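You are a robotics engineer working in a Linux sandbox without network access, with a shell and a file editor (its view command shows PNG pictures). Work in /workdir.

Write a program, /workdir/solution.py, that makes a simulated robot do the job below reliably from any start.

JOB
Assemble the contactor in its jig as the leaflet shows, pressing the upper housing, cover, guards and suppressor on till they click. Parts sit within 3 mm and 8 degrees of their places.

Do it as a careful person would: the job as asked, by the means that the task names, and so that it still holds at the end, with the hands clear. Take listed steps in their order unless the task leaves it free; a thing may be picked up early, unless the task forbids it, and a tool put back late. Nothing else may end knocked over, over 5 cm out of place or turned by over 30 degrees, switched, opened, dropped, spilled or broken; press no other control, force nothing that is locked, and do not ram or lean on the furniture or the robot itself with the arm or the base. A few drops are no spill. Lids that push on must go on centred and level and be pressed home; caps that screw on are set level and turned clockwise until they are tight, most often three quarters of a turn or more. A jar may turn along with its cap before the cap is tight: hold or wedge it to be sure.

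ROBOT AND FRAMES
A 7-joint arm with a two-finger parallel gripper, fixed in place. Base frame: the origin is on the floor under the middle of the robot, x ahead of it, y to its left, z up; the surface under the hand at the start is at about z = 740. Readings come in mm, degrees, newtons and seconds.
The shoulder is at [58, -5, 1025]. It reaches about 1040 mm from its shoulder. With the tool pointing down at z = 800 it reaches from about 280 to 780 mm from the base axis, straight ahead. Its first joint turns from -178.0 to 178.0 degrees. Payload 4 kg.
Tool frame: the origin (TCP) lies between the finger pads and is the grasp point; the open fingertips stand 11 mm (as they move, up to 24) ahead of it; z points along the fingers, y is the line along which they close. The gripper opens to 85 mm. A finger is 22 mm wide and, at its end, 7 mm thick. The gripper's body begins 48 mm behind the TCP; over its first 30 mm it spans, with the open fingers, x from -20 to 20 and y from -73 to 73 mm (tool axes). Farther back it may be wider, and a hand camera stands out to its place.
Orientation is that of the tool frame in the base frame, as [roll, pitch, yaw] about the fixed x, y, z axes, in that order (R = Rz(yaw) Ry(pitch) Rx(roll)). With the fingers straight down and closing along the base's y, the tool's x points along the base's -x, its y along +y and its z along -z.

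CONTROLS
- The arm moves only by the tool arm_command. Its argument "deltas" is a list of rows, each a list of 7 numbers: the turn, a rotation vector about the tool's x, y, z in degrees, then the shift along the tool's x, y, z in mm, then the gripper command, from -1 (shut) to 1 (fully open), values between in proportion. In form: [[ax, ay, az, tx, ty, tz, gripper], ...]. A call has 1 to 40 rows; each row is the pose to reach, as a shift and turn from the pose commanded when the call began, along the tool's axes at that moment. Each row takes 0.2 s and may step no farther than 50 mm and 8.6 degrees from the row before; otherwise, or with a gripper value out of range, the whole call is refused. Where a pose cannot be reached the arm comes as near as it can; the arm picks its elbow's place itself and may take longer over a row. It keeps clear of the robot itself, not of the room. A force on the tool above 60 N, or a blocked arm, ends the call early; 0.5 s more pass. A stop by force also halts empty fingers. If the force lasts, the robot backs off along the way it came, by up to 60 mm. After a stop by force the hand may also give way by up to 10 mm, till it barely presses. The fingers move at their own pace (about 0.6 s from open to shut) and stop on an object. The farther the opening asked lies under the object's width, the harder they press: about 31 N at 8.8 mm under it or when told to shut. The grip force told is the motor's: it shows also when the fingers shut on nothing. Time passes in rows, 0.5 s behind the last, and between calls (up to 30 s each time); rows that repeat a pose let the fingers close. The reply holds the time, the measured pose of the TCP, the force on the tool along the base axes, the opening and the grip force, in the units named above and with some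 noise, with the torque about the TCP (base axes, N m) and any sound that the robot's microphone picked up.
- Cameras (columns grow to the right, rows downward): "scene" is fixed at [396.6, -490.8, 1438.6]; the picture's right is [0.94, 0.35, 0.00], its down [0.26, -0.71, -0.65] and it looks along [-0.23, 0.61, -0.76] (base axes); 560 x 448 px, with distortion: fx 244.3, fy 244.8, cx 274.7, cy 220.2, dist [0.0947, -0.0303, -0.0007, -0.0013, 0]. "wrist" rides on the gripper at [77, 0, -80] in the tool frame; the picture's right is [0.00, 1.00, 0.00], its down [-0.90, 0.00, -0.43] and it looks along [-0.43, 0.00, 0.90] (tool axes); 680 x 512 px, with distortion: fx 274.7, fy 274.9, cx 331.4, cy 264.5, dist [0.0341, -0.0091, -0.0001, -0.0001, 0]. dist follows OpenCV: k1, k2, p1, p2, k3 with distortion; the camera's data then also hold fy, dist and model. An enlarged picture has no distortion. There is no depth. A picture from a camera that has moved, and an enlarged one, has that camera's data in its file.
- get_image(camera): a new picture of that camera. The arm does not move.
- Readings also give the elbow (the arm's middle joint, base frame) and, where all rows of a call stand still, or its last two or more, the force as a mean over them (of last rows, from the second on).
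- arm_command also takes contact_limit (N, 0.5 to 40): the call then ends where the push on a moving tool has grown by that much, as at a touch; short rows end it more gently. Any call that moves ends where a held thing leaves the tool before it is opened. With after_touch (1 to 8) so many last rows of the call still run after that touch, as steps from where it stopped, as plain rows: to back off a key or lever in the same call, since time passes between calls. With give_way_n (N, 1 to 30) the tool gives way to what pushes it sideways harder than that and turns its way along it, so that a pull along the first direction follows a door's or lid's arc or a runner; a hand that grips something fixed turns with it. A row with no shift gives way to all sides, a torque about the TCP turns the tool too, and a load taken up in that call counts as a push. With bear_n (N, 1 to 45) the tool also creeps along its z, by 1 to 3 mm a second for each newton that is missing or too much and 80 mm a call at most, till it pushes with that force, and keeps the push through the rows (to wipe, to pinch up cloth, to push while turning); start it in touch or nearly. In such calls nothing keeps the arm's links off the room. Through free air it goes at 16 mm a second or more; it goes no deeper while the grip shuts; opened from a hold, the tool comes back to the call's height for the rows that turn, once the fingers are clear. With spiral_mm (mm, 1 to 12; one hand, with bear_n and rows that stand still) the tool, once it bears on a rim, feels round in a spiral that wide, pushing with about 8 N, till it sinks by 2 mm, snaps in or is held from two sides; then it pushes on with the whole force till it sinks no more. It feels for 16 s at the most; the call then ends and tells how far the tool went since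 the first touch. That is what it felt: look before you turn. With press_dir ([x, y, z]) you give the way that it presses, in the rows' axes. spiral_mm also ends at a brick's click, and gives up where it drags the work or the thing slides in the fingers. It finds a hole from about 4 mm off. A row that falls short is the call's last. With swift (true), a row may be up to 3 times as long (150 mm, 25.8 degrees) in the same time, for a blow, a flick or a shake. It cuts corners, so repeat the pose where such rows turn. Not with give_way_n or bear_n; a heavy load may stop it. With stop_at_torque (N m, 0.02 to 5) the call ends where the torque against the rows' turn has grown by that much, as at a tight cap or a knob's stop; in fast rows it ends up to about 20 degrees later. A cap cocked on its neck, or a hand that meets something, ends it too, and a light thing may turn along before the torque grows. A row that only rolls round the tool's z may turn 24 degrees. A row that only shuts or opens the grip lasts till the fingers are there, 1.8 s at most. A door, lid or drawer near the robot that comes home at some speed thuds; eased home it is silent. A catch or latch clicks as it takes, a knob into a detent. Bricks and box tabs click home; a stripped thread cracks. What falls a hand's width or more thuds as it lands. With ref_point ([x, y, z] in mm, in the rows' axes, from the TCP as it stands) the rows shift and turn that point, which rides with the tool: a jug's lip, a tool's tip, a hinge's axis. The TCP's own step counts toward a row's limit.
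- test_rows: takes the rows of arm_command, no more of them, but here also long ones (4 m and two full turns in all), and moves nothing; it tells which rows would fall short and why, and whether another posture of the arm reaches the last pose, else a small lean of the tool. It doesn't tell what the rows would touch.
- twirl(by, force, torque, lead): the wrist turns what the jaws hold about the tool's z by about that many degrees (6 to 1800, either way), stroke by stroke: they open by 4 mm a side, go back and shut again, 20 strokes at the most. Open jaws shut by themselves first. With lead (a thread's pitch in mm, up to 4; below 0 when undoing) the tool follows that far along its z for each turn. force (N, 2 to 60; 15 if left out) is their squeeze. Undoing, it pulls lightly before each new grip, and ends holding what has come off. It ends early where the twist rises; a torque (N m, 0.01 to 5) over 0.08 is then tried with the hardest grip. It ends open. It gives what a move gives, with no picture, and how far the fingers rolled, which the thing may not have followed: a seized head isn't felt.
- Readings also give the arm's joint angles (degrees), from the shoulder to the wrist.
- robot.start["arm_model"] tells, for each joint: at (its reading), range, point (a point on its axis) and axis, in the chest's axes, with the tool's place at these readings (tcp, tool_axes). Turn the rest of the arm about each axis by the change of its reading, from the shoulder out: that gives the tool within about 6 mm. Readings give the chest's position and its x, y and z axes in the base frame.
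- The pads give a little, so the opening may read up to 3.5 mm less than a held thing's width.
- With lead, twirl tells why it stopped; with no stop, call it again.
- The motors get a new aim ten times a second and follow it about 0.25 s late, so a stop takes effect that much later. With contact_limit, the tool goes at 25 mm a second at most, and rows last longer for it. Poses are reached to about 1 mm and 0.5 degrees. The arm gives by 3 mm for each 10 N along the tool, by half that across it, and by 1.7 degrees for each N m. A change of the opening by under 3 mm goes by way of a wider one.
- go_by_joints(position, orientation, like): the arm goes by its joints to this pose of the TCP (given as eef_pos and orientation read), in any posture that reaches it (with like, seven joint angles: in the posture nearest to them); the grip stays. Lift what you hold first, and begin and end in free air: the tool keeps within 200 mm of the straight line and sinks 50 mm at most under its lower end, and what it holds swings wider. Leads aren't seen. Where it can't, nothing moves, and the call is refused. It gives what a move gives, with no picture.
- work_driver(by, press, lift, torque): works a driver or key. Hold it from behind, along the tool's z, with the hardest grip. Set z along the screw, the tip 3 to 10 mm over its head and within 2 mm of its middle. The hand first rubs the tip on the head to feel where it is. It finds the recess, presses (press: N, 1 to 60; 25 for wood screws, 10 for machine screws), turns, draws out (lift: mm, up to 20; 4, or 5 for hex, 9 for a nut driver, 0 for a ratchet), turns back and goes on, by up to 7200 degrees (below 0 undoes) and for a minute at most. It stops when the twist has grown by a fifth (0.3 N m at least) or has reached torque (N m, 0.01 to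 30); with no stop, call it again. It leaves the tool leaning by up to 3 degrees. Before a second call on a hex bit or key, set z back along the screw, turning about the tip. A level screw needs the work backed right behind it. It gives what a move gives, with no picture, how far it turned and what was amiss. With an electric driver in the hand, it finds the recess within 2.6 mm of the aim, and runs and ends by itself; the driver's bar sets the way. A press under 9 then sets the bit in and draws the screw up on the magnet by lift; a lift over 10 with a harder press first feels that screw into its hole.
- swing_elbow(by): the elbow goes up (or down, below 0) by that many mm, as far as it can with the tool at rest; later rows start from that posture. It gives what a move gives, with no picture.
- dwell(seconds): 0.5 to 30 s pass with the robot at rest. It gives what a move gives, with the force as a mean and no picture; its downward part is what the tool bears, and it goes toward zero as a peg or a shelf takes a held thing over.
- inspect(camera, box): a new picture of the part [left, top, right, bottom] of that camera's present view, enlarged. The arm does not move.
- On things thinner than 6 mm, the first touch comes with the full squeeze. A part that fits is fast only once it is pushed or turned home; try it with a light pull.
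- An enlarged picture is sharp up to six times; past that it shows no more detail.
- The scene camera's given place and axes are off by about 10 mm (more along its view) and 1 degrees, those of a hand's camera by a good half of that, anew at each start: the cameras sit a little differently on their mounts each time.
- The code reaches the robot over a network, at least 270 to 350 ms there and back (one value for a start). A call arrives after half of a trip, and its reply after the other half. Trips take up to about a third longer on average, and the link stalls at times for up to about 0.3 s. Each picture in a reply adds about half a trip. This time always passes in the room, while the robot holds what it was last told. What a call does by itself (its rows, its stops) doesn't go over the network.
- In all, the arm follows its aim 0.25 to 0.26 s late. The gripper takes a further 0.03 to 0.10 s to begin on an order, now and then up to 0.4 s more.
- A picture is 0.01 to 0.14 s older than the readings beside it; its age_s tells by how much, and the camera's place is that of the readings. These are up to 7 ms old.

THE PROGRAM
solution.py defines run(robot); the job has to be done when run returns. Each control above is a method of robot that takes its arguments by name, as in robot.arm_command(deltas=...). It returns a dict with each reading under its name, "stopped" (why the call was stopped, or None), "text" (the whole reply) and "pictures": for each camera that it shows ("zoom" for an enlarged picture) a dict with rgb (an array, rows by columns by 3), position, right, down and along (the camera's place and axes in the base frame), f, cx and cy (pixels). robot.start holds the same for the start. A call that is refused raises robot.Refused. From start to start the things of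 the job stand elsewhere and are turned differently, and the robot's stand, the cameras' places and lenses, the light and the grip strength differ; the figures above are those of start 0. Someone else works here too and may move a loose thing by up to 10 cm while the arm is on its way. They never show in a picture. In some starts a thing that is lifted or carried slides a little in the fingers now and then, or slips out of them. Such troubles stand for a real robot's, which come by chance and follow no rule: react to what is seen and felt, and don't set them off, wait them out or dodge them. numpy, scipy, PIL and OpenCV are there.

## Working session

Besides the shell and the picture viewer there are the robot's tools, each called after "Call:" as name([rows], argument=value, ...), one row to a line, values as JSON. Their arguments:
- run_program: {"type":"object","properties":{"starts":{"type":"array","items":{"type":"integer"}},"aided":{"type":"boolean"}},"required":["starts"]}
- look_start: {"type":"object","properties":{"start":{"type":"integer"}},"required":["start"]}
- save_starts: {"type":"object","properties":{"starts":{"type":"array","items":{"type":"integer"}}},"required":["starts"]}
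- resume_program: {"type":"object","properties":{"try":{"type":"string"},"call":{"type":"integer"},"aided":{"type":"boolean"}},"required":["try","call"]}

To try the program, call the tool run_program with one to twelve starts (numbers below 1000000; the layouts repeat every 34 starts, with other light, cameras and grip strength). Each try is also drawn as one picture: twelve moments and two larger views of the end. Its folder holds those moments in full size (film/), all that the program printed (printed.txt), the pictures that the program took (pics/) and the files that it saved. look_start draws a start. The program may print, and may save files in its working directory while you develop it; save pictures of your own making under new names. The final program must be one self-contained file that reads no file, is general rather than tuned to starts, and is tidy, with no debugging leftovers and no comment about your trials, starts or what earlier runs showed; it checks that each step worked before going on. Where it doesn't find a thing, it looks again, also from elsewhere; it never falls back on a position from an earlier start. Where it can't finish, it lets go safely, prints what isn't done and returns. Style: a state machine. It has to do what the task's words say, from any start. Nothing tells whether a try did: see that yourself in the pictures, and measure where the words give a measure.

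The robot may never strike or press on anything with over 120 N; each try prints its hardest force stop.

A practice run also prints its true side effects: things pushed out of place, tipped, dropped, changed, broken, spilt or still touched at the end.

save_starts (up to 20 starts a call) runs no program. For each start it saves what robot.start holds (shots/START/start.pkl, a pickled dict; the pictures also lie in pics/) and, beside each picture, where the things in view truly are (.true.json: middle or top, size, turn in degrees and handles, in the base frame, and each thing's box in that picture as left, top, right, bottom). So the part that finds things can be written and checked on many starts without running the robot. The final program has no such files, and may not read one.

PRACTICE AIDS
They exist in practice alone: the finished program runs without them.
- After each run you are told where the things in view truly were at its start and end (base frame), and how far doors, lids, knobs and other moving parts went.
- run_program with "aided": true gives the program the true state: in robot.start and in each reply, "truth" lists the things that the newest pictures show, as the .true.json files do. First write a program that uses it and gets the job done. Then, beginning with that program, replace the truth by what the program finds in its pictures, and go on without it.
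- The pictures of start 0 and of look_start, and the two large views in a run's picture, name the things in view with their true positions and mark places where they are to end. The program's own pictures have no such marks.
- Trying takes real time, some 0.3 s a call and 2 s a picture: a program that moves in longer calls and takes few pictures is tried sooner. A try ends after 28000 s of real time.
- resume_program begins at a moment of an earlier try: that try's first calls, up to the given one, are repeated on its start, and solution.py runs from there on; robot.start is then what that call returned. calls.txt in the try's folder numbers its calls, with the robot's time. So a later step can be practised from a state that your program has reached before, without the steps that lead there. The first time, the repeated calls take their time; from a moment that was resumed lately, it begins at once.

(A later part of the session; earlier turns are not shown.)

```bash
cd /workdir && cat src/4_bench.py src/5_plan.py
```

```text
# ---------------------------------------------------------------- the bench and the order of work

@dataclass(frozen=True)
class Step:
    """One part to put in: the step whose part takes it (None: the jig) and its seat in that part's frame."""
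    kind: Kind
    host: int | None
    seat: np.ndarray
    entry: float            # how far above the seat the part meets the first rim
    click: bool = False


def step(name, host, xyz, entry, turn=0, click=False):
    return Step(KINDS[name], host, pose(xyz, rz=turn), entry, click)


STEPS = [step('lower housing', None, (0, 0, 10), 10), step('core', 0, (0, 0, 3), 43), step('coil', 1, (0, 0, 10), 20),
         step('spring', 2, (0, 0, 19), 4), step('carrier', 0, (0, 0, 38.5), 8),
         step('upper housing', 0, (0, 0, 36), 43, click=True),
         *(step('terminal', 5, (27 * side, y * side, 24), 6, 90 - 90 * side) for side in (1, -1) for y in POLES),
         *(step('bridge', 4, (0, y, 25), 8) for y in POLES),
         step('cover', 5, (0, 0, 30), 10, click=True),
         *(step('guard', 5, (35.5 * side, 0, 30), 11, click=True) for side in (1, -1)),
         step('suppressor', 15, (0, 0, 25), 5, click=True)]

WORK_AREA = np.array([[-480, -420], [396, 330]])        # in the jig's frame
SURVEY_ORDER = ('guard', 'suppressor', 'carrier', 'terminal', 'bridge', 'coil', 'upper housing', 'lower housing',
                'cover', 'core', 'spring')
CLEAR, LIKELY, FAINT = 0.62, 0.52, 0.38                 # scores of sightings


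class Bench:
    """What is known of the table: its fixtures, the loose parts and the parts that are in place."""

    def __init__(self, jig):
        self.jig, self.level = jig, jig[2, 3]
        self.fixtures = [(JIG, jig), (LONG_RACK, jig @ pose((265, -50, 0))), (SHORT_RACK, jig @ pose((0, 120, 0))),
                         (LEAFLET, jig @ pose((0, 185, 0)))]
        self.seated, self.sighted = [], []

    def find_leaflet(self, view):
        shape, T = self.fixtures[-1]
        self.fixtures[-1] = shape, search(view, shape, [T @ pose(rz=a) for a in range(-8, 9)], 50)[0][1]

    def needed(self, kind):
        return sum(step.kind is kind for step in STEPS[len(self.seated):])

    def loose(self, kind=None):
        """The likeliest sightings, as many of each kind as are still needed."""
        kinds = [kind] if kind else KINDS.values()
        return [t for kind in kinds for t in [t for t in self.sighted if t.kind is kind][:self.needed(kind)]]

    def missing(self, kind, score):
        """How many parts of a kind have no sighting with more than that score."""
        return self.needed(kind) - sum(thing.score > score for thing in self.loose(kind))

    def fixed(self):
        return self.fixtures + [thing.body for thing in self.seated]

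    def bodies(self, but=None):
        return self.fixed() + [thing.body for thing in self.loose() if thing is not but]

    def known(self, score=CLEAR):
        return self.fixed() + [thing.body for thing in self.loose() if thing.score > score]

    def possible(self, thing):
        """Whether a sighting lies in the work area, above the table and not inside something that is fixed."""
        points, place = apply(thing.pose, thing.kind.shape.skin[::6]), apply(inv(self.jig), thing.middle)[:2]
        inside = sum(shape.contains(apply(inv(T), points), -1.5).mean() for shape, T in self.fixed()
                     if norm(apply(T, shape.middle) - thing.middle) < shape.radius + thing.kind.shape.radius)
        return (inside < 0.4 and points[:, 2].min() > self.level - 4
                and np.all((place > WORK_AREA[0]) & (place < WORK_AREA[1])))

    def add(self, things):
        """Take in sightings; of two that claim the same room, the better one stays."""
        kept = []
        for thing in sorted(self.sighted + things, key=lambda thing: -thing.score):
            if thing.score > FAINT and not any(thing.overlaps(other) for other in kept):
                kept.append(thing)
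        self.sighted = kept

    def forget(self, thing):
        self.sighted = [other for other in self.sighted if other is not thing]

    def doubt(self, view):
        """Drop the sightings that a new picture does not bear out."""
        for thing in [thing for thing in self.sighted if in_sight(view, thing)]:
            self.forget(thing)
            if merit([view], *thing.body, self.known()) > max(thing.score - 0.15, LIKELY):
                self.add([thing])

    def read(self, views):
        """Look through pictures for the parts that are missing: upright ones first, then fallen ones."""
        areas = []
        for view in views:
            pixels = np.stack(np.meshgrid(*(np.arange(n) for n in view.size)), -1)
            place = apply(inv(self.jig), view.on_level(pixels, self.level))[..., :2]
            areas.append(np.all((place > WORK_AREA[0]) & (place < WORK_AREA[1]), -1))
        for (upright, enough), by_colour in itertools.product(((True, CLEAR), (False, LIKELY)), (True, False)):
            for kind, (view, area) in itertools.product((KINDS[name] for name in SURVEY_ORDER), zip(views, areas)):
                if self.missing(kind, enough) and (kind.colour != PLAIN or not by_colour):
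                    known = self.known(enough)
                    free = area & (distance_from(view, known + view.hand) > 6)
                    found = [match([view], kind, lying(kind, place, self.level, rest), 0.4 * kind.shape.radius + 6, known)
                             for place in clues(view, kind, self.level, free, by_colour)
                             for rest in ([0] if upright else range(1, len(kind.rests)))]
                    self.add([thing for thing in found if self.possible(thing)])

    def identify(self, views, place, within):
        """The best account of what lies near a place: a missing part in one of its rests, or the next one tilted."""
        kind, known, found = self.step.kind, self.known(), []
        if place[2] < self.level + 45:
            found = [match(views, other, lying(other, place, self.level, rest), within, known)
                     for other in KINDS.values() if other is kind or self.missing(other, CLEAR)
                     for rest in range(len(other.rests))]
        hints = [thing.pose for thing in found if thing.kind is kind]
        found = best([Thing(kind, pose(place))] + [thing for thing in found if self.possible(thing)])
        tilted = [] if found.score > 0.72 else match_freely(views, kind, place, within, known, hints)
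        return best([found] + [thing for thing in tilted if self.possible(thing) and thing.score > found.score + 0.03])

    @property
    def step(self):
        return STEPS[len(self.seated)]

    def host(self):
        return self.fixtures[0] if self.step.host is None else self.seated[self.step.host].body

    def seat(self):
        """Where the next part goes."""
        return self.host()[1] @ self.step.seat

    def measure_host(self, view, blockers):
        """Follow the part that is to take the next one, as it may have shifted within its play."""
        if self.step.host is not None:
            host = self.seated[self.step.host]
            blockers = blockers + [body for body in self.fixed() if body[1] is not host.pose]
            host.pose = fit([view], *host.body, (0.5, 0.5, 0.1, 0.1, 0.1, 0.6), blockers=blockers, reach=1.5)

    def top(self):
        """The height of the assembly."""
        return max(apply(T, shape.bounds)[:, 2].max() for shape, T in [self.fixtures[0]] + [t.body for t in self.seated])

    def floor(self):
        """The height that is clear of every loose part, wherever it may have been moved."""
        heights = [step.kind.shape.bounds[1, 2] for step in STEPS[len(self.seated) + 1:]]
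        return self.level + max(heights + [20]) + 9

    def clearings(self, thing):
        """The three roomiest places on the table that lie handy to the arm."""
        skins = np.concatenate([apply(T, shape.skin[::25])[:, :2] for shape, T in self.bodies(but=thing)])
        places = [apply(self.jig, (x, y, 0)) for x in range(-280, 281, 20) for y in range(-220, 101, 20)]
        merits = [min(np.linalg.norm(skins - p[:2], axis=1).min(), 80 + thing.kind.shape.radius)
                  - 0.25 * abs(norm(p[:2]) - 510) - 0.03 * norm(p - thing.middle) for p in places]
        chosen = []
        for i in np.argsort(merits)[::-1]:
            if all(norm(places[i] - other) > 90 for other in chosen):
                chosen.append(places[i])
        return chosen[:3]


# ---------------------------------------------------------------- the hand's room and reach

DOWN = pose(rx=180)
SHOULDER, WRIST_TO_TCP = np.array([58.0, 0.0, 1025.0]), 309.5
UPPER_ARM, FOREARM = 420.8, 314.4
WIDEST = 85.0


def tool_pose(place, yaw, pitch=0):
    """The tool pointing down with its camera toward yaw; pitch swings the fingers to the camera's side."""
    return pose(place, rz=yaw) @ DOWN @ pose(ry=pitch)


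def wrist_of(T):
    return T[..., :3, 3] - WRIST_TO_TCP * T[..., :3, 2] - SHOULDER


def yaw_of(T):
    return math.degrees(math.atan2(T[1, 0] + T[0, 1], T[0, 0] - T[1, 1]))


def twist_of(T):
    """The yaw of a tool pose, counted from the arm's own direction."""
    return wrap(yaw_of(T) - heading(wrist_of(T)))


def swing_of(T):
    """The lean of a tool pose, as a level rotation vector."""
    axis = np.array([T[1, 2], -T[0, 2], 0])
    return unit(axis) * math.atan2(norm(axis), -T[2, 2])


def reachable(T, spare=0.0):
    wrist = wrist_of(T)
    span = norm(wrist)
    if not 265 + spare < span < 722 - spare or math.hypot(*wrist[:2]) < 250 + spare:
        return False
    drop = math.acos((span ** 2 + FOREARM ** 2 - UPPER_ARM ** 2) / (2 * span * FOREARM)) - math.asin(wrist[2] / span)
    forearm = np.r_[unit(wrist[:2]) * math.cos(drop), -math.sin(drop)]
    return forearm @ T[:3, 2] > math.cos(math.radians(105)) and abs(twist_of(T)) < 166 - spare / 3


def between(A, B, pitch=40.0, sweep=7.5):
    """Poses on the straight way from A to B, turning the way round that the wrist allows."""
    swing_a, swing_b = swing_of(A), swing_of(B)
    yaw_a, yaw_b = twist_of(A) + heading(wrist_of(A)), twist_of(B) + heading(wrist_of(B))
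    turn = abs(yaw_b - yaw_a) + math.degrees(norm(swing_b - swing_a))
    count = max(1, math.ceil(norm(B[:3, 3] - A[:3, 3]) / pitch), math.ceil(turn / sweep))
    poses = []
    for t in np.arange(1, count + 1) / count:
        T = tool_pose(A[:3, 3] + t * (B[:3, 3] - A[:3, 3]), yaw_a + t * (yaw_b - yaw_a))
        poses.append(twisted(T, np.r_[0, 0, 0, swing_a + t * (swing_b - swing_a)], T[:3, 3]))
    return poses


def hand_boxes(shut, opened):
    """The room that one half (y > 0) of the hand sweeps between two openings, as low and high corners."""
    tip, out = fingertip(shut), opened / 2
    return np.array([[(-11, shut / 2, tip - 38), (11, out + 7, tip)],
                     [(-8, shut / 2, tip - 50), (8, out + 13, tip - 7.5)],
                     [(-17, 0, -50), (17, out + 36, fingertip(opened) - 30)],
                     [(-24, 0, -80), (24, max(out + 36, 50), -44)],
                     [(-52, 0, -WRIST_TO_TCP), (52, 62, -74)],
                     [(20, 0, -110), (99, 26, -66)],
                     [(-74, 0, -200), (114, 30, -84)]], float)


def box_corners(boxes):
    """The outer corners of both halves of the hand."""
    return np.stack([boxes[:, [0, 0, 1, 1] * 2, 0], boxes[:, [1] * 8, 1] * ([1] * 4 + [-1] * 4),
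                     boxes[:, [0, 1] * 4, 2]], -1).reshape(-1, 3)


class Obstacles:
    """The skins of things on the table, for telling how near the hand comes to them."""

    def __init__(self, bodies, level):
        self.level = level
        self.skins = [apply(T, shape.skin).astype(np.float32) for shape, T in bodies]
        self.doubt = [8.0 if shape is LEAFLET else 0.0 for shape, _ in bodies]
        self.middles = np.array([apply(T, shape.middle) for shape, T in bodies])
        self.radii = np.array([shape.radius for shape, _ in bodies])

    @staticmethod
    def _gaps(points, boxes):
        points = np.array([points[:, 0], np.abs(points[:, 1]), points[:, 2]])
        outside = np.maximum(np.maximum(boxes[:, 0, :, None] - points, points - boxes[:, 1, :, None]), 0)
        return np.sqrt(np.square(outside).sum(1).min(0))

    def clearance(self, T, boxes, enough=4.0, every=1):
        """The least distance from the boxes of the hand to the table or a thing; no more than enough."""
        least = min(enough, apply(T, box_corners(boxes))[:, 2].min() - self.level)
        back, boxes = inv(T).astype(np.float32), boxes.astype(np.float32)
        gaps = self._gaps(apply(back, self.middles), boxes) - self.radii - self.doubt
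        for i in np.argsort(gaps):
            if least <= 0 or gaps[i] > least:
                break
            points = self.skins[i][::every] @ back[:3, :3].T + back[:3, 3]
            points = points[points[:, 2] < boxes[:, 1, 2].max() + self.doubt[i] + least]
            if len(points):
                least = min(least, float(self._gaps(points, boxes).min()) - self.doubt[i])
        return least


def route(start, goal, obstacles, boxes, floor, pace):
    """Poses from start to goal, pace apart: above the floor, and rising only where something is in the way."""
    def in_reach(T):
        wrist = wrist_of(T)
        radius = math.hypot(*wrist[:2])
        allowed = np.clip(radius, 255, math.sqrt(max(722 ** 2 - wrist[2] ** 2, 0)))
        return shifted(T, np.r_[unit(wrist[:2]) * (allowed - radius), 0])

    def at(T, z):
        return in_reach(shifted(T, (z - T[2, 3]) * UP))

    def free_height(T):
        z = max(min(start[2, 3], goal[2, 3]), T[2, 3] + floor - apply(T, box_corners(boxes))[:, 2].min())
        while z < floor + 300 and obstacles.clearance(at(T, z), boxes, 9, 3) < 9:
            z += 8
        return z

    stops = [start, *between(start, goal, pace, 7)]
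    near = norm(goal[:2, 3] - start[:2, 3]) < 25 and norm(turn_between(start, goal)) < 15
    if not near or any(obstacles.clearance(T, boxes, 4, 3) < 4 for T in stops):
        needs = [start[2, 3], *map(free_height, stops), goal[2, 3]]
        needs = [max(needs[i:i + 3]) for i in range(len(stops))]
        heights = [max(z - 0.8 * pace * abs(i - k) for k, z in enumerate(needs)) for i in range(len(stops))]
        stops = [start, *map(at, stops, heights), goal]
    return [T for a, b in zip(stops, stops[1:]) if not np.allclose(a, b, atol=0.01)
            for T in between(a, b, 1.3 * pace)] or [goal]


# ---------------------------------------------------------------- grasps and plans

@dataclass(eq=False)
class Grasp:
    tool: np.ndarray        # the tool's pose in the part's frame
    width: float


def pinches(kind, axis, angle, most):
    """The best ways to pinch a part along one of its axes, coming from one direction round that axis.

    They are given as the tool's poses in the part's frame, the widths and the costs.
    """
    u, v = (k for k in range(3) if k != axis)
    stride = 2 if kind.shape.radius > 40 else 1
    filled = np.moveaxis(kind.filled, axis, 2)[::stride, ::stride]
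    iu, iv = np.nonzero(filled.any(2))
    high = np.where(filled[iu, iv], kind.axes[axis] + 0.5, -99).max(1)
    low = np.where(filled[iu, iv], kind.axes[axis] - 0.5, 99).min(1)
    ahead, closing, cells = np.zeros(3), np.eye(3)[axis], np.zeros((len(iu), 3))
    ahead[[u, v]] = math.sin(math.radians(angle)), -math.cos(math.radians(angle))
    cells[:, u], cells[:, v] = kind.axes[u][iu * stride], kind.axes[v][iv * stride]
    side = np.cross(closing, ahead)
    depth, offset = cells @ ahead, (cells - kind.centre) @ side
    moments = np.c_[np.ones(len(depth)), depth, offset, depth ** 2, offset ** 2]
    found = []
    for middle in np.arange(-12, 13) * 1.25 * stride:
        near, beside, under = (np.abs(offset - middle) < half for half in (20, 12.5, 10.5))
        if not under.any():
            continue
        tips = np.arange(depth[beside].min() + 2.5, min(depth[beside].max() + 3, depth[near].min() + 30), stride)
        swept = beside & (depth < tips[:, None] + 2 * stride - 0.1)
        outer, inner = np.where(swept, high, -99).max(1), np.where(swept, low, 99).min(1)
        sums = (under & (depth < tips[:, None]) & (high > outer[:, None] - 1.1) & (low < inner[:, None] + 1.1)) @ moments
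        area, mean = sums[:, 0] * stride ** 2, sums[:, 1:] / np.maximum(sums[:, :1], 1)
        tall, broad = np.sqrt(12 * np.abs(mean[:, 2:] - mean[:, :2] ** 2) + 1).T
        cost = (12 / np.minimum(tall, 12) + 12 / np.minimum(broad, 14) + 30 / np.clip(area, 1, 120)
                + 0.1 * np.abs(mean[:, 1]) + 0.05 * np.abs(mean[:, 1] - middle) + 0.01 * (tips - tips[:1])
                + 0.15 * np.maximum(0, tips - mean[:, 0] - 8))
        rows = np.c_[cost, np.full(len(tips), middle), tips, inner, outer]
        found.append(rows[(area >= 14) & (outer - inner > 4) & (outer - inner < 70)])
    rows = np.concatenate(found)
    cost, middle, tip, a, b = rows[np.argsort(rows[:, 0])[:most]].T
    tools = np.tile(np.eye(4), (len(cost), 1, 1))
    tools[:, :3, :3] = np.c_[side, closing, ahead]
    tools[:, :3, 3] = np.c_[kind.centre @ side + middle, (a + b) / 2, tip - fingertip(b - a - 1)] @ [side, closing, ahead]
    return np.r_[tools, tools * [-1, -1, 1, 1]], np.tile(b - a, 2), np.tile(cost, 2)


class Grasps:
    """The grasps of a kind of part: those from above, or those from all round."""

    def __init__(self, kind, all_round):
        ways = (itertools.product(range(3), [*range(0, 360, 10), *range(45, 360, 90)], [None]) if all_round
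                else itertools.product(range(2), (-20, -10, 0, 10, 20), [220]))
        found = [pinches(kind, *way) for way in ways]
        if kind.shape.see_through and not all_round:
            found += [(pose(rz=a) @ tools, *rest) for a in (30, 60) for tools, *rest in found]
        self.tools, self.widths, self.costs = (np.concatenate(column) for column in zip(*found))
        self.grasp = functools.cache(lambda i: Grasp(self.tools[i], self.widths[i]))

    def leans(self, T):
        return np.degrees(np.arccos(np.clip(-self.tools[:, :3, 2] @ T[2, :3], -1, 1)))

    def above_table(self, T, level):
        """Which grasps keep the hand off the table, and not too slanted, with the part in the pose T."""
        good = self.leans(T) < 56
        for width in np.unique(self.widths[good]):
            some = np.flatnonzero(good & (self.widths == width))
            up = T[2] @ self.tools[some]
            good[some] = (up[:, :3] @ box_corners(hand_boxes(width, width + 12)).T).min(1) + up[:, 3] > level + 1.9
        return good


grasps_of = functools.cache(Grasps)


@dataclass
class Plan:
    """How to move a part from where it lies to a goal: its seat, or a place on the table."""
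    grasp: Grasp
    opening: float          # of the fingers as they come down
    goal: np.ndarray
    final: bool
    cost: float
    gap: float = 0.0        # how far above the seat the fingers have to let go


RELEASE = 6.0               # by how much the fingers open to let a part go in its seat
STANDOFF = 45.0             # from how far the hand comes straight at a part


def backed(T, by):
    return T @ pose((0, 0, -by))


def gripped(T, planned):
    """A part's pose T in the tool's frame, once the pads have centred and squared it as planned."""
    off = T @ inv(planned)
    return pose((off[0, 3], 0, off[2, 3]), ry=turn_between(planned, T)[1]) @ planned


class Planner:
    """Finds the cheapest way to get a loose part nearer to the seat that is next."""

    def __init__(self, bench):
        self.bench, self.step, self.kind = bench, bench.step, bench.step.kind
        self.assembly = Obstacles(bench.fixed(), bench.level)
        self.seats = [bench.seat() @ twin for twin in self.kind.twins]
        self._seating = functools.cache(self._seating)
        self.obstacles = None

    def plan(self, thing, like=None, only_direct=False):
        """The best plan for a part, or None; an earlier plan for it is kept if it still serves."""
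        self.obstacles = Obstacles(self.bench.bodies(but=thing), self.bench.level)
        if like:
            taking = self._taking(like.grasp, thing.pose)
            if taking and taking[1] >= like.opening:
                return like
        return self._direct(thing.pose) or (None if only_direct else self._detour(thing))

    def amended(self, plan, held):
        """The plan for a part that has slid in the hand; None if it cannot go into its seat like that."""
        grasp = Grasp(inv(held), plan.grasp.width)
        seating = self._seating(grasp, 0.3)
        return seating and Plan(grasp, plan.opening, seating[1], True, plan.cost, seating[2])

    def setting_aside(self, plan, thing, held):
        """The plan that stands the part in the hand back on the table."""
        self.obstacles = Obstacles(self.bench.bodies(), self.bench.level)
        grasp, goals = Grasp(inv(held), plan.grasp.width), self._goals(self.kind.rests[0], 0, self.bench.clearings(thing))
        goal = self._putting(grasp, goals, 0)
        goal = min(goals, key=lambda T: abs(twist_of(T @ grasp.tool))) if goal is None else goal
        return Plan(grasp, plan.opening, goal, False, plan.cost)

    def _taking(self, grasp, T, spare=0):
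        """The cost and the opening for a grasp of the part in the pose T on the table; None if it is barred."""
        tool = T @ grasp.tool
        if all(reachable(P, spare) for P in (tool, backed(tool, STANDOFF), shifted(tool, STANDOFF * UP))):
            for extra, play in ((0, 14), (0.7, 9), (2, 6)):
                opening = min(grasp.width + play, WIDEST)
                room = self.obstacles.clearance(tool, hand_boxes(grasp.width, opening))
                if room > 1.3:
                    return extra + 0.3 * max(0, 3 - room) + (twist_of(tool) / 170) ** 4, opening
        return None

    def _seating(self, grasp, least=0.9):
        """The cost, goal and gap for putting the part into its seat with a grasp; None if it is barred."""
        boxes, options = hand_boxes(grasp.width, grasp.width + RELEASE), []
        for goal in self.seats:
            tool = goal @ grasp.tool
            if tool[2, 2] < -0.9 and reachable(tool) and reachable(shifted(tool, 70 * UP)):
                for gap in (0, 1.5, 3) if self.step.entry > 5 and not self.step.click else (0,):
                    room = self.assembly.clearance(shifted(tool, gap * UP), boxes)
                    if room > least:
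                        options.append(((twist_of(tool) / 150) ** 2 + 0.4 * gap + 1.2 * max(0, 2.5 - room), goal, gap))
                    if room > 2.5:
                        break
        return min(options, key=lambda option: option[0], default=None)

    def _direct(self, T):
        """The plan that takes the part from the pose T straight to its seat."""
        grasps, best = grasps_of(self.kind, False), None
        costs = grasps.costs + 0.12 * grasps.leans(np.eye(4)) + 0.02 * grasps.leans(T)
        for i in sorted(np.flatnonzero(grasps.above_table(T, self.bench.level)), key=costs.item):
            if best and costs[i] >= best.cost - 0.15:
                break
            seating = reachable(T @ grasps.tools[i]) and self._seating(grasps.grasp(i))
            if seating and (best is None or costs[i] + seating[0] < best.cost):
                taking = self._taking(grasps.grasp(i), T)
                if taking and (best is None or costs[i] + seating[0] + taking[0] < best.cost):
                    best = Plan(grasps.grasp(i), taking[1], seating[1], True, costs[i] + seating[0] + taking[0], seating[2])
        return best

    def _stages(self):
        """The rests, sorted by the number of further turns that it takes to get the part upright from them."""
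        grasps = grasps_of(self.kind, True)
        fits = [[grasps.above_table(rest @ twin, 0) for twin in self.kind.twins[:2]] for rest in self.kind.rests]
        order = [0]
        for done in order:
            order += [i for i in range(len(fits)) if i not in order and any((fits[i][0] & f).any() for f in fits[done])]
        return order

    def _moves(self, T, level, rest):
        """The ways to get a part from the pose T into a rest, cheapest first: cost, grasp and new lie."""
        grasps, moves = grasps_of(self.kind, True), []
        for twin in self.kind.twins[:2 if rest else 1]:
            lie = self.kind.rests[rest] @ twin
            costs = grasps.costs + (grasps.leans(T) / 35) ** 2 + (grasps.leans(lie) / 35) ** 2
            some = sorted(np.flatnonzero(grasps.above_table(T, level) & grasps.above_table(lie, 0)), key=costs.item)
            moves += [(costs[i], grasps.grasp(i), lie) for i in some[:200] + some[200::1 + len(some) // 400]]
        return sorted(moves, key=lambda move: move[0])

    def _detour(self, thing):
        """The plan that sets the part down where, and so that, it is easier to take."""
        clearings = self.bench.clearings(thing)
        for stage, rest in enumerate(self._stages):
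            best, goals = None, {}
            for cost, grasp, lie in self._moves(thing.pose, self.bench.level, rest):
                if best and cost >= best.cost - 0.5:
                    break
                taking = self._taking(grasp, thing.pose)
                if taking and (best is None or cost + taking[0] < best.cost - 0.3):
                    if id(lie) not in goals:
                        goals[id(lie)] = self._goals(lie, stage, clearings)
                    goal = self._putting(grasp, goals[id(lie)], stage)
                    if goal is not None:
                        best = Plan(grasp, taking[1], goal, False, cost + taking[0])
            if best:
                return best
        return None

    def _goals(self, lie, stage, clearings):
        """The poses on the table from which a part that lies so can be turned further upright."""
        goals = [pose(place, rz=yaw) @ lie for place in clearings for yaw in range(0, 360, 30)]
        onward = [move[1] for rest in self._stages[:stage] for move in self._moves(lie, 0, rest)[:24]]
        return [T for T in goals if not stage or any(self._taking(grasp, T, 15) for grasp in onward)]

    def _putting(self, grasp, goals, stage):
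        """The handiest of the goals for setting the part down with a grasp."""
        for goal in sorted(goals, key=lambda T: abs(twist_of(T @ grasp.tool))):
            tool = goal @ grasp.tool
            if (reachable(tool, 15) and reachable(backed(tool, STANDOFF), 15)
                    and self.obstacles.clearance(tool, hand_boxes(grasp.width, grasp.width + 20), 1.3) >= 1.3
                    and (stage or self._direct(goal))):
                return goal
        return None
```

```bash
cd /workdir && cat src/6_arm.py src/7_job.py
```

```text
# ---------------------------------------------------------------- the arm and its camera

SIDEWAYS_GIVE = 0.15        # mm for each newton


class Arm:
    """Moves the tool through poses in the base frame and keeps the last readings."""

    def __init__(self, robot):
        self.robot, self.opening, self.clicked = robot, robot.start['gripper_width'], False
        self._note(robot.start)

    def _note(self, reply):
        self.tool = pose(reply['eef_pos'], *reply['orientation'])
        self.width, self.joints = reply['gripper_width'], reply['joint angles']
        self.force = np.array(reply.get('mean force', reply['wrist_force']))
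        self.stopped = reply.get('stopped')
        heard = ' '.join(line for line in reply.get('text', '').splitlines() if line.startswith('heard'))
        self.clicked = self.clicked or 'snap' in heard or 'click' in heard

    def rest(self, seconds=0.5):
        self._note(self.robot.dwell(seconds=seconds))

    def go(self, poses, **options):
        """Pass through the poses; False if the arm was stopped on the way or fell short."""
        while poses:
            steps = [inv(self.tool) @ T for T in poses[:40]]
            rows = [[*turn_between(np.eye(4), T), *T[:3, 3], min(self.opening / 42.5 - 1, 1)] for T in steps]
            rows = list(itertools.takewhile(lambda row: norm(row[:3]) < 150, rows))
            self._note(self.robot.arm_command(deltas=np.round(rows, 3).tolist(), **options))
            last, poses = poses[len(rows) - 1], poses[len(rows):]
            if self.stopped or (not options and (norm(last[:3, 3] - self.tool[:3, 3]) > 9
                                                 or norm(turn_between(last, self.tool)) > 3)):
                return False
            if poses:
                poses = between(self.tool, poses[0], 48, 8.3) + poses[1:]
        return True

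    def go_by_joints(self, T):
        """Go to a pose in the usual posture, with the elbow up."""
        like = [heading(wrist_of(T)), 25, 0, 90, 0, 65, twist_of(T)]
        angles = Rotation.from_matrix(T[:3, :3]).as_euler('xyz', degrees=True)
        self._note(self.robot.go_by_joints(position=T[:3, 3].tolist(), orientation=angles.tolist(), like=like))

    def grip(self, opening):
        self.opening = opening
        self.go([self.tool])

    def glide(self, goal, limit=None):
        """Go straight and steadily to a pose; with a limit, False if a push of that much stopped the tool."""
        guard = {'contact_limit': limit} if limit else {}
        return self.go(between(self.tool, goal, 2 if limit else 12) + [goal] * 2, give_way_n=30, **guard)

    def settle(self, goal, within=0.4):
        """Go to a pose nearby, and correct until the tool stands over it as closely as it can."""
        for attempt in range(7):
            off = (inv(goal) @ self.tool)[:3, 3]
            if norm(off[:2]) < within + 0.05 * attempt and abs(off[2]) < 1.5 and norm(turn_between(goal, self.tool)) < 0.7:
                break
            if not self.glide(shifted(goal, goal[:3, :2] @ off[:2] * (0.3 if norm(off[:2]) < 1.5 else 0))):
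                return False
        return True

    def bear(self, force, rows=5, **options):
        """Push straight down with a force."""
        self.go([self.tool] * rows, bear_n=force, press_dir=(-self.tool[2, :3]).tolist(), **options)

    def relax(self):
        """Ease off until the tool only just rests on what it touches."""
        for _ in range(3):
            if self.force[2] > 5:
                self.bear(2, 8)
            elif norm(self.force[:2]) > 4:
                self.glide(shifted(self.tool, np.r_[SIDEWAYS_GIVE * self.force[:2], 0]))


class Eye:
    """The hand camera."""

    def __init__(self, robot, arm):
        self.robot, self.arm, self.lens = robot, arm, robot.start['pictures']['wrist']
        camera = np.eye(4)
        camera[:3] = np.transpose([self.lens[key] for key in ('right', 'down', 'along', 'position')])
        self.mount, self.cast = inv(arm.tool) @ camera, None

    def vantage(self, point, distance, yaw, pitch, aside):
        """The tool pose from which the camera sees a point so far off, and aside degrees above its middle."""
        T = tool_pose((0, 0, 0), yaw, pitch)
        return shifted(T, point - apply(T @ self.mount @ pose(rx=aside), (0, 0, distance)))

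    def picture(self, box):
        """An enlarged picture of a part of the camera's view."""
        self.arm.rest()
        picture = self.robot.inspect(camera='wrist', box=[int(v) for v in box])['pictures']['zoom']
        if self.cast is None:
            table = np.percentile(picture['rgb'].reshape(-1, 3), 75, axis=0)
            self.cast = table / table[1]
        return View(picture, self.arm.tool @ self.mount, self.cast, fingers(self.arm.tool, self.arm.width))

    def look(self, points):
        """An enlarged picture that just holds the points."""
        seen = apply(inv(self.arm.tool @ self.mount), points)
        uv = seen[:, :2] / np.maximum(seen[:, 2:], 20) * self.lens['f'] + (self.lens['cx'], self.lens['cy'])
        size = np.array(self.lens['rgb'].shape[1::-1])
        low, high = np.clip(uv.min(0), 0, size), np.clip(uv.max(0), 0, size)
        half = size / 2 * np.clip(((high - low) / size).max(), 1 / 6, 1)
        middle = np.clip((low + high) / 2, half, size - half)
        return self.picture([*middle - half, *middle + half])


def around(shape, T, margin=0.0):
    """The corners of a box that holds a body, with a level margin."""
    corners = apply(T, list(itertools.product(*shape.bounds.T)))
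    return np.concatenate([corners + (x, y, 0) for x in (-margin, margin) for y in (-margin, margin)])


# ---------------------------------------------------------------- the state machine

State = enum.Enum('State', 'FIND_JIG CALIBRATE SURVEY CHOOSE MEASURE STUDY SEEK PICK PUT_DOWN AIM INSERT WITHDRAW '
                           'PRESS RELEASE CHECK RECOVER FINISH GIVE_UP DONE')


class Stopped(Exception):
    """The arm did not get where it was sent, or the part left the hand on the way."""


class Exhausted(Exception):
    """A step has been tried as often as makes sense."""


WIDE_BOX = (60, 60, 620, 380)
# Views of the jig for calibration: distance, yaw, pitch and the angle off the picture's middle.
CALIBRATION = ((230, 0, 0, 25), (230, -80, 0, 5), (230, -150, 0, 5), (330, -90, 20, 0), (230, 0, 25, 0),
               (230, 80, 0, 5), (230, 150, 0, 5))
IN_HAND = (3, 0.3, 3, 0.6, 10, 0.6)     # how far a held part may have slid, in the tool's axes
UNMOVED = (0.6, 0.3, 0.05, 0.6, 3, 0.6)
SEATED = (1.5, 1.5, 0.3, 0.5, 0.5, 3)
HOVER_HEIGHT = 60           # of the fingertips above the table, where a part is measured before it is taken
MOST = {'look': 40, 'search': 12, 'pick': 12, 'insertion': 8, 'stop': 12}       # tries of each sort, for one part


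class Job:
    """Each state is a method that does its work and returns the state that follows."""

    def __init__(self, robot):
        self.arm = Arm(robot)
        self.eye = Eye(robot, self.arm)
        self.jig = self.bench = self.planner = self.thing = self.plan = None
        self.held = None        # the held part's pose in the tool's frame
        self.last_place = None  # where the part was last known to be
        self.spot = None        # the next place to study, and how far round it
        self.tries = collections.Counter()
        self.surveys = 0
        self.reason = ''

    def run(self):
        state = State.FIND_JIG
        while state is not State.DONE:
            state = self.advance(state)

    def advance(self, state):
        try:
            return getattr(self, state.name.lower())()
        except (Stopped, self.arm.robot.Refused):
            return State.DONE if state in (State.FINISH, State.GIVE_UP) else State.RECOVER
        except Exhausted as error:
            self.reason = str(error)
            return State.GIVE_UP

    def count(self, sort):
        """Count one more try of a sort for the present step, and tell how many there have been."""
        self.tries[sort] += 1
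        if self.tries[sort] > MOST[sort]:
            raise Exhausted(f'no success after {MOST[sort]} tries ({sort})')
        return self.tries[sort]

    def travel(self, goal, opening=None):
        """Carry the hand, and what it holds, over everything to a pose."""
        arm, bench = self.arm, self.bench
        if self.held is None:
            arm.opening = arm.opening if opening is None else opening
            boxes = hand_boxes(min(arm.opening, arm.width), max(arm.opening, arm.width))
        else:
            corners = around(self.thing.kind.shape, self.held)
            corners[:, 1] = np.abs(corners[:, 1])
            boxes = np.r_[hand_boxes(arm.width, arm.width), [[corners.min(0) * (1, 0, 1), corners.max(0)]]]
        way = route(arm.tool, goal, Obstacles(bench.bodies(), bench.level), boxes,
                    *((bench.level + HOVER_HEIGHT - 2, 35) if self.held is None else (bench.floor(), 20)))
        if not arm.go(way) or (self.held is not None and not self.holds()):
            raise Stopped

    def vantage(self, place, distance, yaw, pitch, aside):
        """The free pose within reach that is nearest to the given one for looking at a place."""
        obstacles = Obstacles(self.bench.bodies(), self.bench.level)
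        azimuth = heading(place - SHOULDER)
        changes = itertools.product((1, 1.25, 1.6), (0, 0.5, 1), range(-40, 61, 5))
        for farther, turn, slant in sorted(changes, key=lambda c: 80 * c[0] + 20 * c[1] + abs(c[2])):
            T = self.eye.vantage(place, farther * distance, yaw + turn * wrap(azimuth - yaw), pitch + slant, aside)
            if reachable(T, 15) and obstacles.clearance(T, hand_boxes(0, WIDEST), 15) >= 15:
                return T
        raise Stopped

    def overlook(self, place, distance):
        """A picture of the table round a place, from as nearly above it as the arm reaches."""
        self.travel(self.vantage(place, distance, heading(self.bench.jig[:, 1]), 9.5, 16), WIDEST)
        return self.eye.picture((161, 57, 501, 313))

    def find_jig(self):
        self.count('search')
        for yaw in (0, 25, -25, 50, -50):
            T = pose(rz=yaw) @ tool_pose((560, 0, 1080), 0, 20)
            self.arm.go_by_joints(T)
            self.arm.grip(WIDEST)
            self.jig = find_jig(self.eye.picture(WIDE_BOX))
            if self.jig is not None:
                self.bench = Bench(self.jig)
                return State.CALIBRATE
        raise Exhausted('the jig was not found')

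    def calibrate(self):
        arm, eye, shots = self.arm, self.eye, []
        azimuth, jig = heading(self.jig[:3, 3] - SHOULDER), self.jig
        for distance, yaw, pitch, aside in CALIBRATION:
            self.travel(eye.vantage(jig[:3, 3] + 10 * UP, distance, azimuth + yaw, pitch, aside))
            view = eye.look(around(JIG, jig, 12))
            shots.append((arm.tool, view))
        found = calibrate(shots, eye.mount, jig)
        found = found and calibrate(shots, *found[:2])
        if not found or found[2] > 0.8:
            return State.FIND_JIG
        eye.mount, self.bench = found[0], Bench(found[1])
        self.tries.clear()
        self.travel(tool_pose(np.r_[apply(found[1], (0, -70, 0))[:2], 1080], azimuth, 20))
        self.bench.find_leaflet(eye.picture(WIDE_BOX))
        return State.SURVEY

    def survey(self):
        """Look over the whole work area; each time from other places."""
        bench, shift = self.bench, (self.surveys % 3) * np.array([-45, -35, 0])
        places = [apply(bench.jig, shift + (x * way, y, 0)) for y, way in ((160, 1), (-35, -1), (-230, 1))
                  for x in (-250, 0, 250)]
        views = [self.overlook(place, 330) for place in places]
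        self.surveys += 1
        bench.sighted = []
        bench.read(views)
        self.last_place = bench.jig[:3, 3]
        return State.CHOOSE

    def choose(self):
        """Decide which part to take next, or where to look for one that is missing."""
        bench = self.bench
        if len(bench.seated) == len(STEPS):
            return State.FINISH
        kind, self.planner = bench.step.kind, Planner(bench)
        things = bench.loose(kind)
        if len(things) < bench.needed(kind):
            return self.search()
        upright = [thing for thing in things if thing.upright and things[-1].score > LIKELY]
        plans = [(self.planner.plan(thing, only_direct=True), thing) for thing in upright]
        self.plan, self.thing = min((pair for pair in plans if pair[0]), key=lambda pair: pair[0].cost,
                                    default=(None, things[-1]))
        if self.thing.score > LIKELY:
            self.last_place = self.thing.middle
        # Seen from one side only, the turns of a spring are easily mixed up.
        return State.MEASURE if self.plan and not kind.shape.see_through else self.look_again()

    def look_again(self):
        self.spot = self.thing.middle, 0.4 * self.thing.kind.shape.radius + 10
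        return State.STUDY

    def search(self):
        """Widen the search for a missing part: round its last place, on things there, on the assembly, everywhere."""
        bench, stage = self.bench, (self.count('search') - 1) % 4
        place = np.r_[self.last_place[:2], bench.level + 18] if stage == 1 else np.r_[bench.jig[:2, 3], bench.top() + 4]
        self.thing, self.spot = None, (place, 50)
        return (State.SEEK, State.STUDY, State.STUDY, State.SURVEY)[stage]

    def seek(self):
        """Look round the place where a part was last known to be."""
        view = self.overlook(np.r_[self.last_place[:2], self.bench.level], 380)
        self.bench.doubt(view)
        self.bench.read([view])
        return State.CHOOSE

    def hover(self):
        """Where the hand waits before it comes straight at the part."""
        tool = self.thing.pose @ self.plan.grasp.tool
        tip = apply(tool, (0, 0, fingertip(self.plan.opening)))[2]
        top = around(*self.thing.body)[:, 2].max()
        return backed(tool, min(max(self.bench.level + HOVER_HEIGHT - tip, top + 22 - tip) / -tool[2, 2], 70))

    def measure(self):
        """From just above the part, see that it still lies as it did, and exactly where."""
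        bench, thing = self.bench, self.thing
        self.count('look')
        self.travel(self.hover(), self.plan.opening)
        view = self.eye.look(around(*thing.body, 10))
        bench.forget(thing)
        turned = [twisted(thing.pose, np.radians([0, 0, 0, 0, 0, a]), thing.middle) for a in (-8, 0, 8)]
        self.thing = match([view], thing.kind, turned, 7, bench.known())
        bench.add([self.thing])
        if self.thing.score < FAINT:
            return self.search()
        self.plan = self.thing.score > CLEAR and self.planner.plan(self.thing, self.plan, only_direct=True)
        return State.PICK if self.plan else self.look_again()

    def study(self):
        """Look at a place from three sides, and work out what lies there and how."""
        bench, (place, within), kind, views = self.bench, self.spot, self.bench.step.kind, []
        self.count('look')
        room = place + (kind.shape.radius + within) * np.r_[np.eye(3), -np.eye(3)] * (1, 1, 0.5)
        for turn, aside in ((0, 25), (-80, 5), (80, 5)):
            self.travel(self.vantage(place, 200, heading(place - SHOULDER) + turn, 0, aside), WIDEST)
            views.append(self.eye.look(room))
        bench.forget(self.thing)
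        if self.arm.clicked or not bench.step.click:
            found = polish(views, kind, bench.seat(), SEATED, bench.fixed(), grade, stride=1)
            if found.score > LIKELY:
                return self.next_step(found)
        found = bench.identify(views, place, within)
        if found.score < LIKELY:
            return State.CHOOSE
        found.score = max(found.score, CLEAR + 0.01)
        bench.sighted = [thing for thing in bench.sighted if not thing.overlaps(found)]
        bench.add([found])
        self.thing, self.plan = found, found.kind is kind and self.planner.plan(found)
        return State.PICK if self.plan else State.CHOOSE

    def pick(self):
        arm, thing, grasp = self.arm, self.thing, self.plan.grasp
        self.count('pick')
        tool, hover = thing.pose @ grasp.tool, self.hover()
        above = min(around(thing.kind.shape, inv(grasp.tool))[:, 2].min() - fingertip(self.plan.opening) - 3, -5)
        self.travel(hover, self.plan.opening)
        if arm.glide(backed(tool, -above), 4) and arm.settle(backed(tool, -above), 0.7) and arm.glide(tool, 4):
            before = arm.tool
            arm.grip(0)
            if -4 < arm.width - grasp.width < 1.5:
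                self.held = gripped(inv(before) @ thing.pose, inv(grasp.tool))
                self.bench.forget(thing)
                self.tries['search'] = 0
                if not arm.glide(shifted(arm.tool, 20 * UP)):
                    raise Stopped
                return State.AIM if self.plan.final else State.PUT_DOWN
            arm.grip(self.plan.opening)
        arm.glide(hover)
        return self.look_again()

    def holds(self):
        return abs(self.arm.width - self.plan.grasp.width) < 5

    def see_held(self, view):
        """Measure how the part lies in the hand; tell whether it shows there, and whether it has slid."""
        kind, tool = self.thing.kind, self.arm.tool
        expected = tool @ self.held
        T = fit([view], kind.shape, expected, UNMOVED, tool[:3, :3], reach=2)
        unmoved = Thing(kind, T, grade([view], kind.shape, T))
        moved = polish([view], kind, expected, IN_HAND, [], grade, tool[:3, :3])
        found = moved if moved.score > unmoved.score + 0.05 else unmoved
        self.held = inv(tool) @ found.pose
        return found.score > LIKELY, found is moved

    def set_aside(self):
        self.plan = self.planner.setting_aside(self.plan, self.thing, self.held)
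        return State.PUT_DOWN

    def put_down(self):
        """Lower the part on to the table until it touches, and let go."""
        arm, goal, shape = self.arm, self.plan.goal, self.thing.kind.shape
        self.travel(shifted(goal @ inv(self.held), 20 * UP))
        self.see_held(self.eye.look(around(shape, arm.tool @ self.held, 6)))
        if arm.glide(shifted(goal @ inv(self.held), 8 * UP), 2):
            arm.glide(shifted(goal @ inv(self.held), -4 * UP), 2)
        arm.relax()
        self.thing.pose, self.held = arm.tool @ self.held, None
        arm.grip(min(self.plan.grasp.width + 20, WIDEST))
        arm.glide(backed(arm.tool, 35))
        self.bench.add([self.thing])
        self.last_place = self.thing.middle
        return self.look_again()

    def seat(self):
        """Where the part in hand goes, turned as planned."""
        return self.bench.seat() @ inv(self.planner.seats[0]) @ self.plan.goal

    def over_seat(self, height):
        """The tool's pose with the held part so high above its seat."""
        return shifted(self.seat() @ inv(self.held), height * UP)

    def height(self):
        """How far the held part is above its seat."""
        return (self.arm.tool @ self.held)[2, 3] - self.bench.seat()[2, 3]

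    def aim(self):
        """Hold the part over the assembly and measure both in one picture."""
        arm, bench, shape = self.arm, self.bench, self.thing.kind.shape
        self.travel(self.over_seat(bench.top() + 10 - bench.seat()[2, 3]))
        view = self.eye.look(np.r_[around(shape, arm.tool @ self.held, 4), around(shape, bench.seat(), 6)])
        seen, has_slid = self.see_held(view)
        bench.measure_host(view, [(shape, arm.tool @ self.held)])
        plan = self.planner.amended(self.plan, self.held) if has_slid else self.plan
        if not plan or (not seen and self.tries['pick'] < 3):
            return self.set_aside()
        self.plan = plan
        return State.INSERT

    def home(self):
        return self.height() < self.plan.gap + 1.6

    def insert(self):
        """Lower the part into its seat, and feel for the seat if it stops on a rim."""
        arm, step = self.arm, self.bench.step
        self.count('insertion')
        arm.clicked = False
        arm.settle(self.over_seat(self.height()), 0.8)
        if arm.glide(self.over_seat(step.entry + 2.5), 4):
            arm.settle(self.over_seat(step.entry + 2))
            arm.glide(shifted(arm.tool, ((self.plan.gap or -1.5) - self.height()) * UP), 5)
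        if not self.home() and not self.plan.gap:
            arm.bear(10, 8)
        if not self.home() and not (step.click and self.height() < 3.5):
            arm.bear(8, 2, spiral_mm=2.5)
        if step.click and self.height() < 3.5:
            return State.PRESS
        return State.RELEASE if self.home() else State.WITHDRAW

    def withdraw(self):
        """Lift a part that did not go in, and aim again; every other time, take it afresh."""
        arm = self.arm
        arm.relax()
        if not arm.glide(shifted(arm.tool, (self.bench.top() + 8 - (arm.tool @ self.held)[2, 3]) * UP)):
            raise Stopped
        return State.AIM if self.tries['insertion'] % 2 else self.set_aside()

    def press(self):
        """Press harder and harder until the part clicks; if none is heard, try it with a light pull."""
        arm = self.arm
        for force in (10, 20, 32, 45):
            if not arm.clicked:
                arm.bear(force)
        if not arm.clicked:
            arm.relax()
            pressed = arm.tool
            if arm.glide(shifted(pressed, 6 * UP), 3):
                return State.WITHDRAW
            arm.glide(pressed, 8)
        return State.RELEASE

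    def release(self):
        """Let go, and draw the fingers out without taking anything along."""
        arm = self.arm
        arm.relax()
        self.thing.pose, self.held, start = arm.tool @ self.held, None, arm.tool
        tip = apply(arm.tool, (0, 0, fingertip(arm.width)))[2]
        clear = (max(self.bench.top(), around(*self.thing.body)[:, 2].max()) + 12 - tip) * UP
        for play, limit in ((RELEASE, 2.5), (RELEASE - 2.5, 2.5), (RELEASE + 4, 2.5), (RELEASE, 15)):
            arm.grip(self.plan.grasp.width + play)
            arm.rest()
            arm.relax()
            if arm.glide(shifted(arm.tool, clear), limit):
                return State.CHECK
            arm.glide(start, 10)
        raise Stopped

    def check(self):
        """See that the part sits in its seat, if need be from several sides."""
        arm, bench, kind = self.arm, self.bench, self.thing.kind
        seat, yaw = self.seat(), yaw_of(arm.tool)
        arm.opening = WIDEST
        arm.go(between(arm.tool, shifted(arm.tool, 25 * UP)))
        for turn in (0, 90, -90):
            if turn:
                self.travel(self.vantage(apply(seat, kind.shape.middle), 170, yaw + turn, 0, 0))
            view = self.eye.look(around(kind.shape, seat, 6))
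            found = polish([view], kind, seat, SEATED, bench.fixed(), grade, stride=1)
            if found.score > LIKELY:
                return self.next_step(found)
        self.last_place = self.thing.middle
        return self.look_again()

    def next_step(self, seated):
        self.bench.seated.append(seated)
        self.tries.clear()
        self.arm.clicked = False
        return State.CHOOSE

    def recover(self):
        """After a stop on the way: see whether the part is still held, get clear and start afresh."""
        arm = self.arm
        self.count('stop')
        arm.rest(1)
        if self.held is not None and not self.holds():
            self.last_place, self.held = apply(arm.tool, (0, 0, 20)), None
            return self.search()
        high = shifted(arm.tool, max(0, TABLE + 240 - arm.tool[2, 3]) * UP)
        arm.go(list(itertools.takewhile(reachable, between(arm.tool, high, 20))))
        arm.go_by_joints(pose(rz=heading(arm.tool[:, 3])) @ tool_pose((520, 0, TABLE + 290), 0))
        if self.held is not None:
            return State.AIM if self.plan.final else State.PUT_DOWN
        return State.CHOOSE if self.surveys else State.FIND_JIG

    def park(self):
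        self.travel(tool_pose(np.r_[apply(self.bench.jig, (0, -120, 0))[:2], 1020], 0))

    def finish(self):
        print('The contactor is assembled.')
        self.park()
        return State.DONE

    def give_up(self):
        """Tell what is not done, set down what the hand holds and get out of the way."""
        left = collections.Counter(step.kind.name for step in STEPS[len(self.bench.seated) if self.bench else 0:])
        print(f'Stopped: {self.reason}. Not put in:', ', '.join(f'{n} x {name}' for name, n in left.items()))
        if self.held is not None:
            self.set_aside()
            self.put_down()
        if self.bench:
            self.park()
        return State.DONE


def run(robot):
    Job(robot).run()
```

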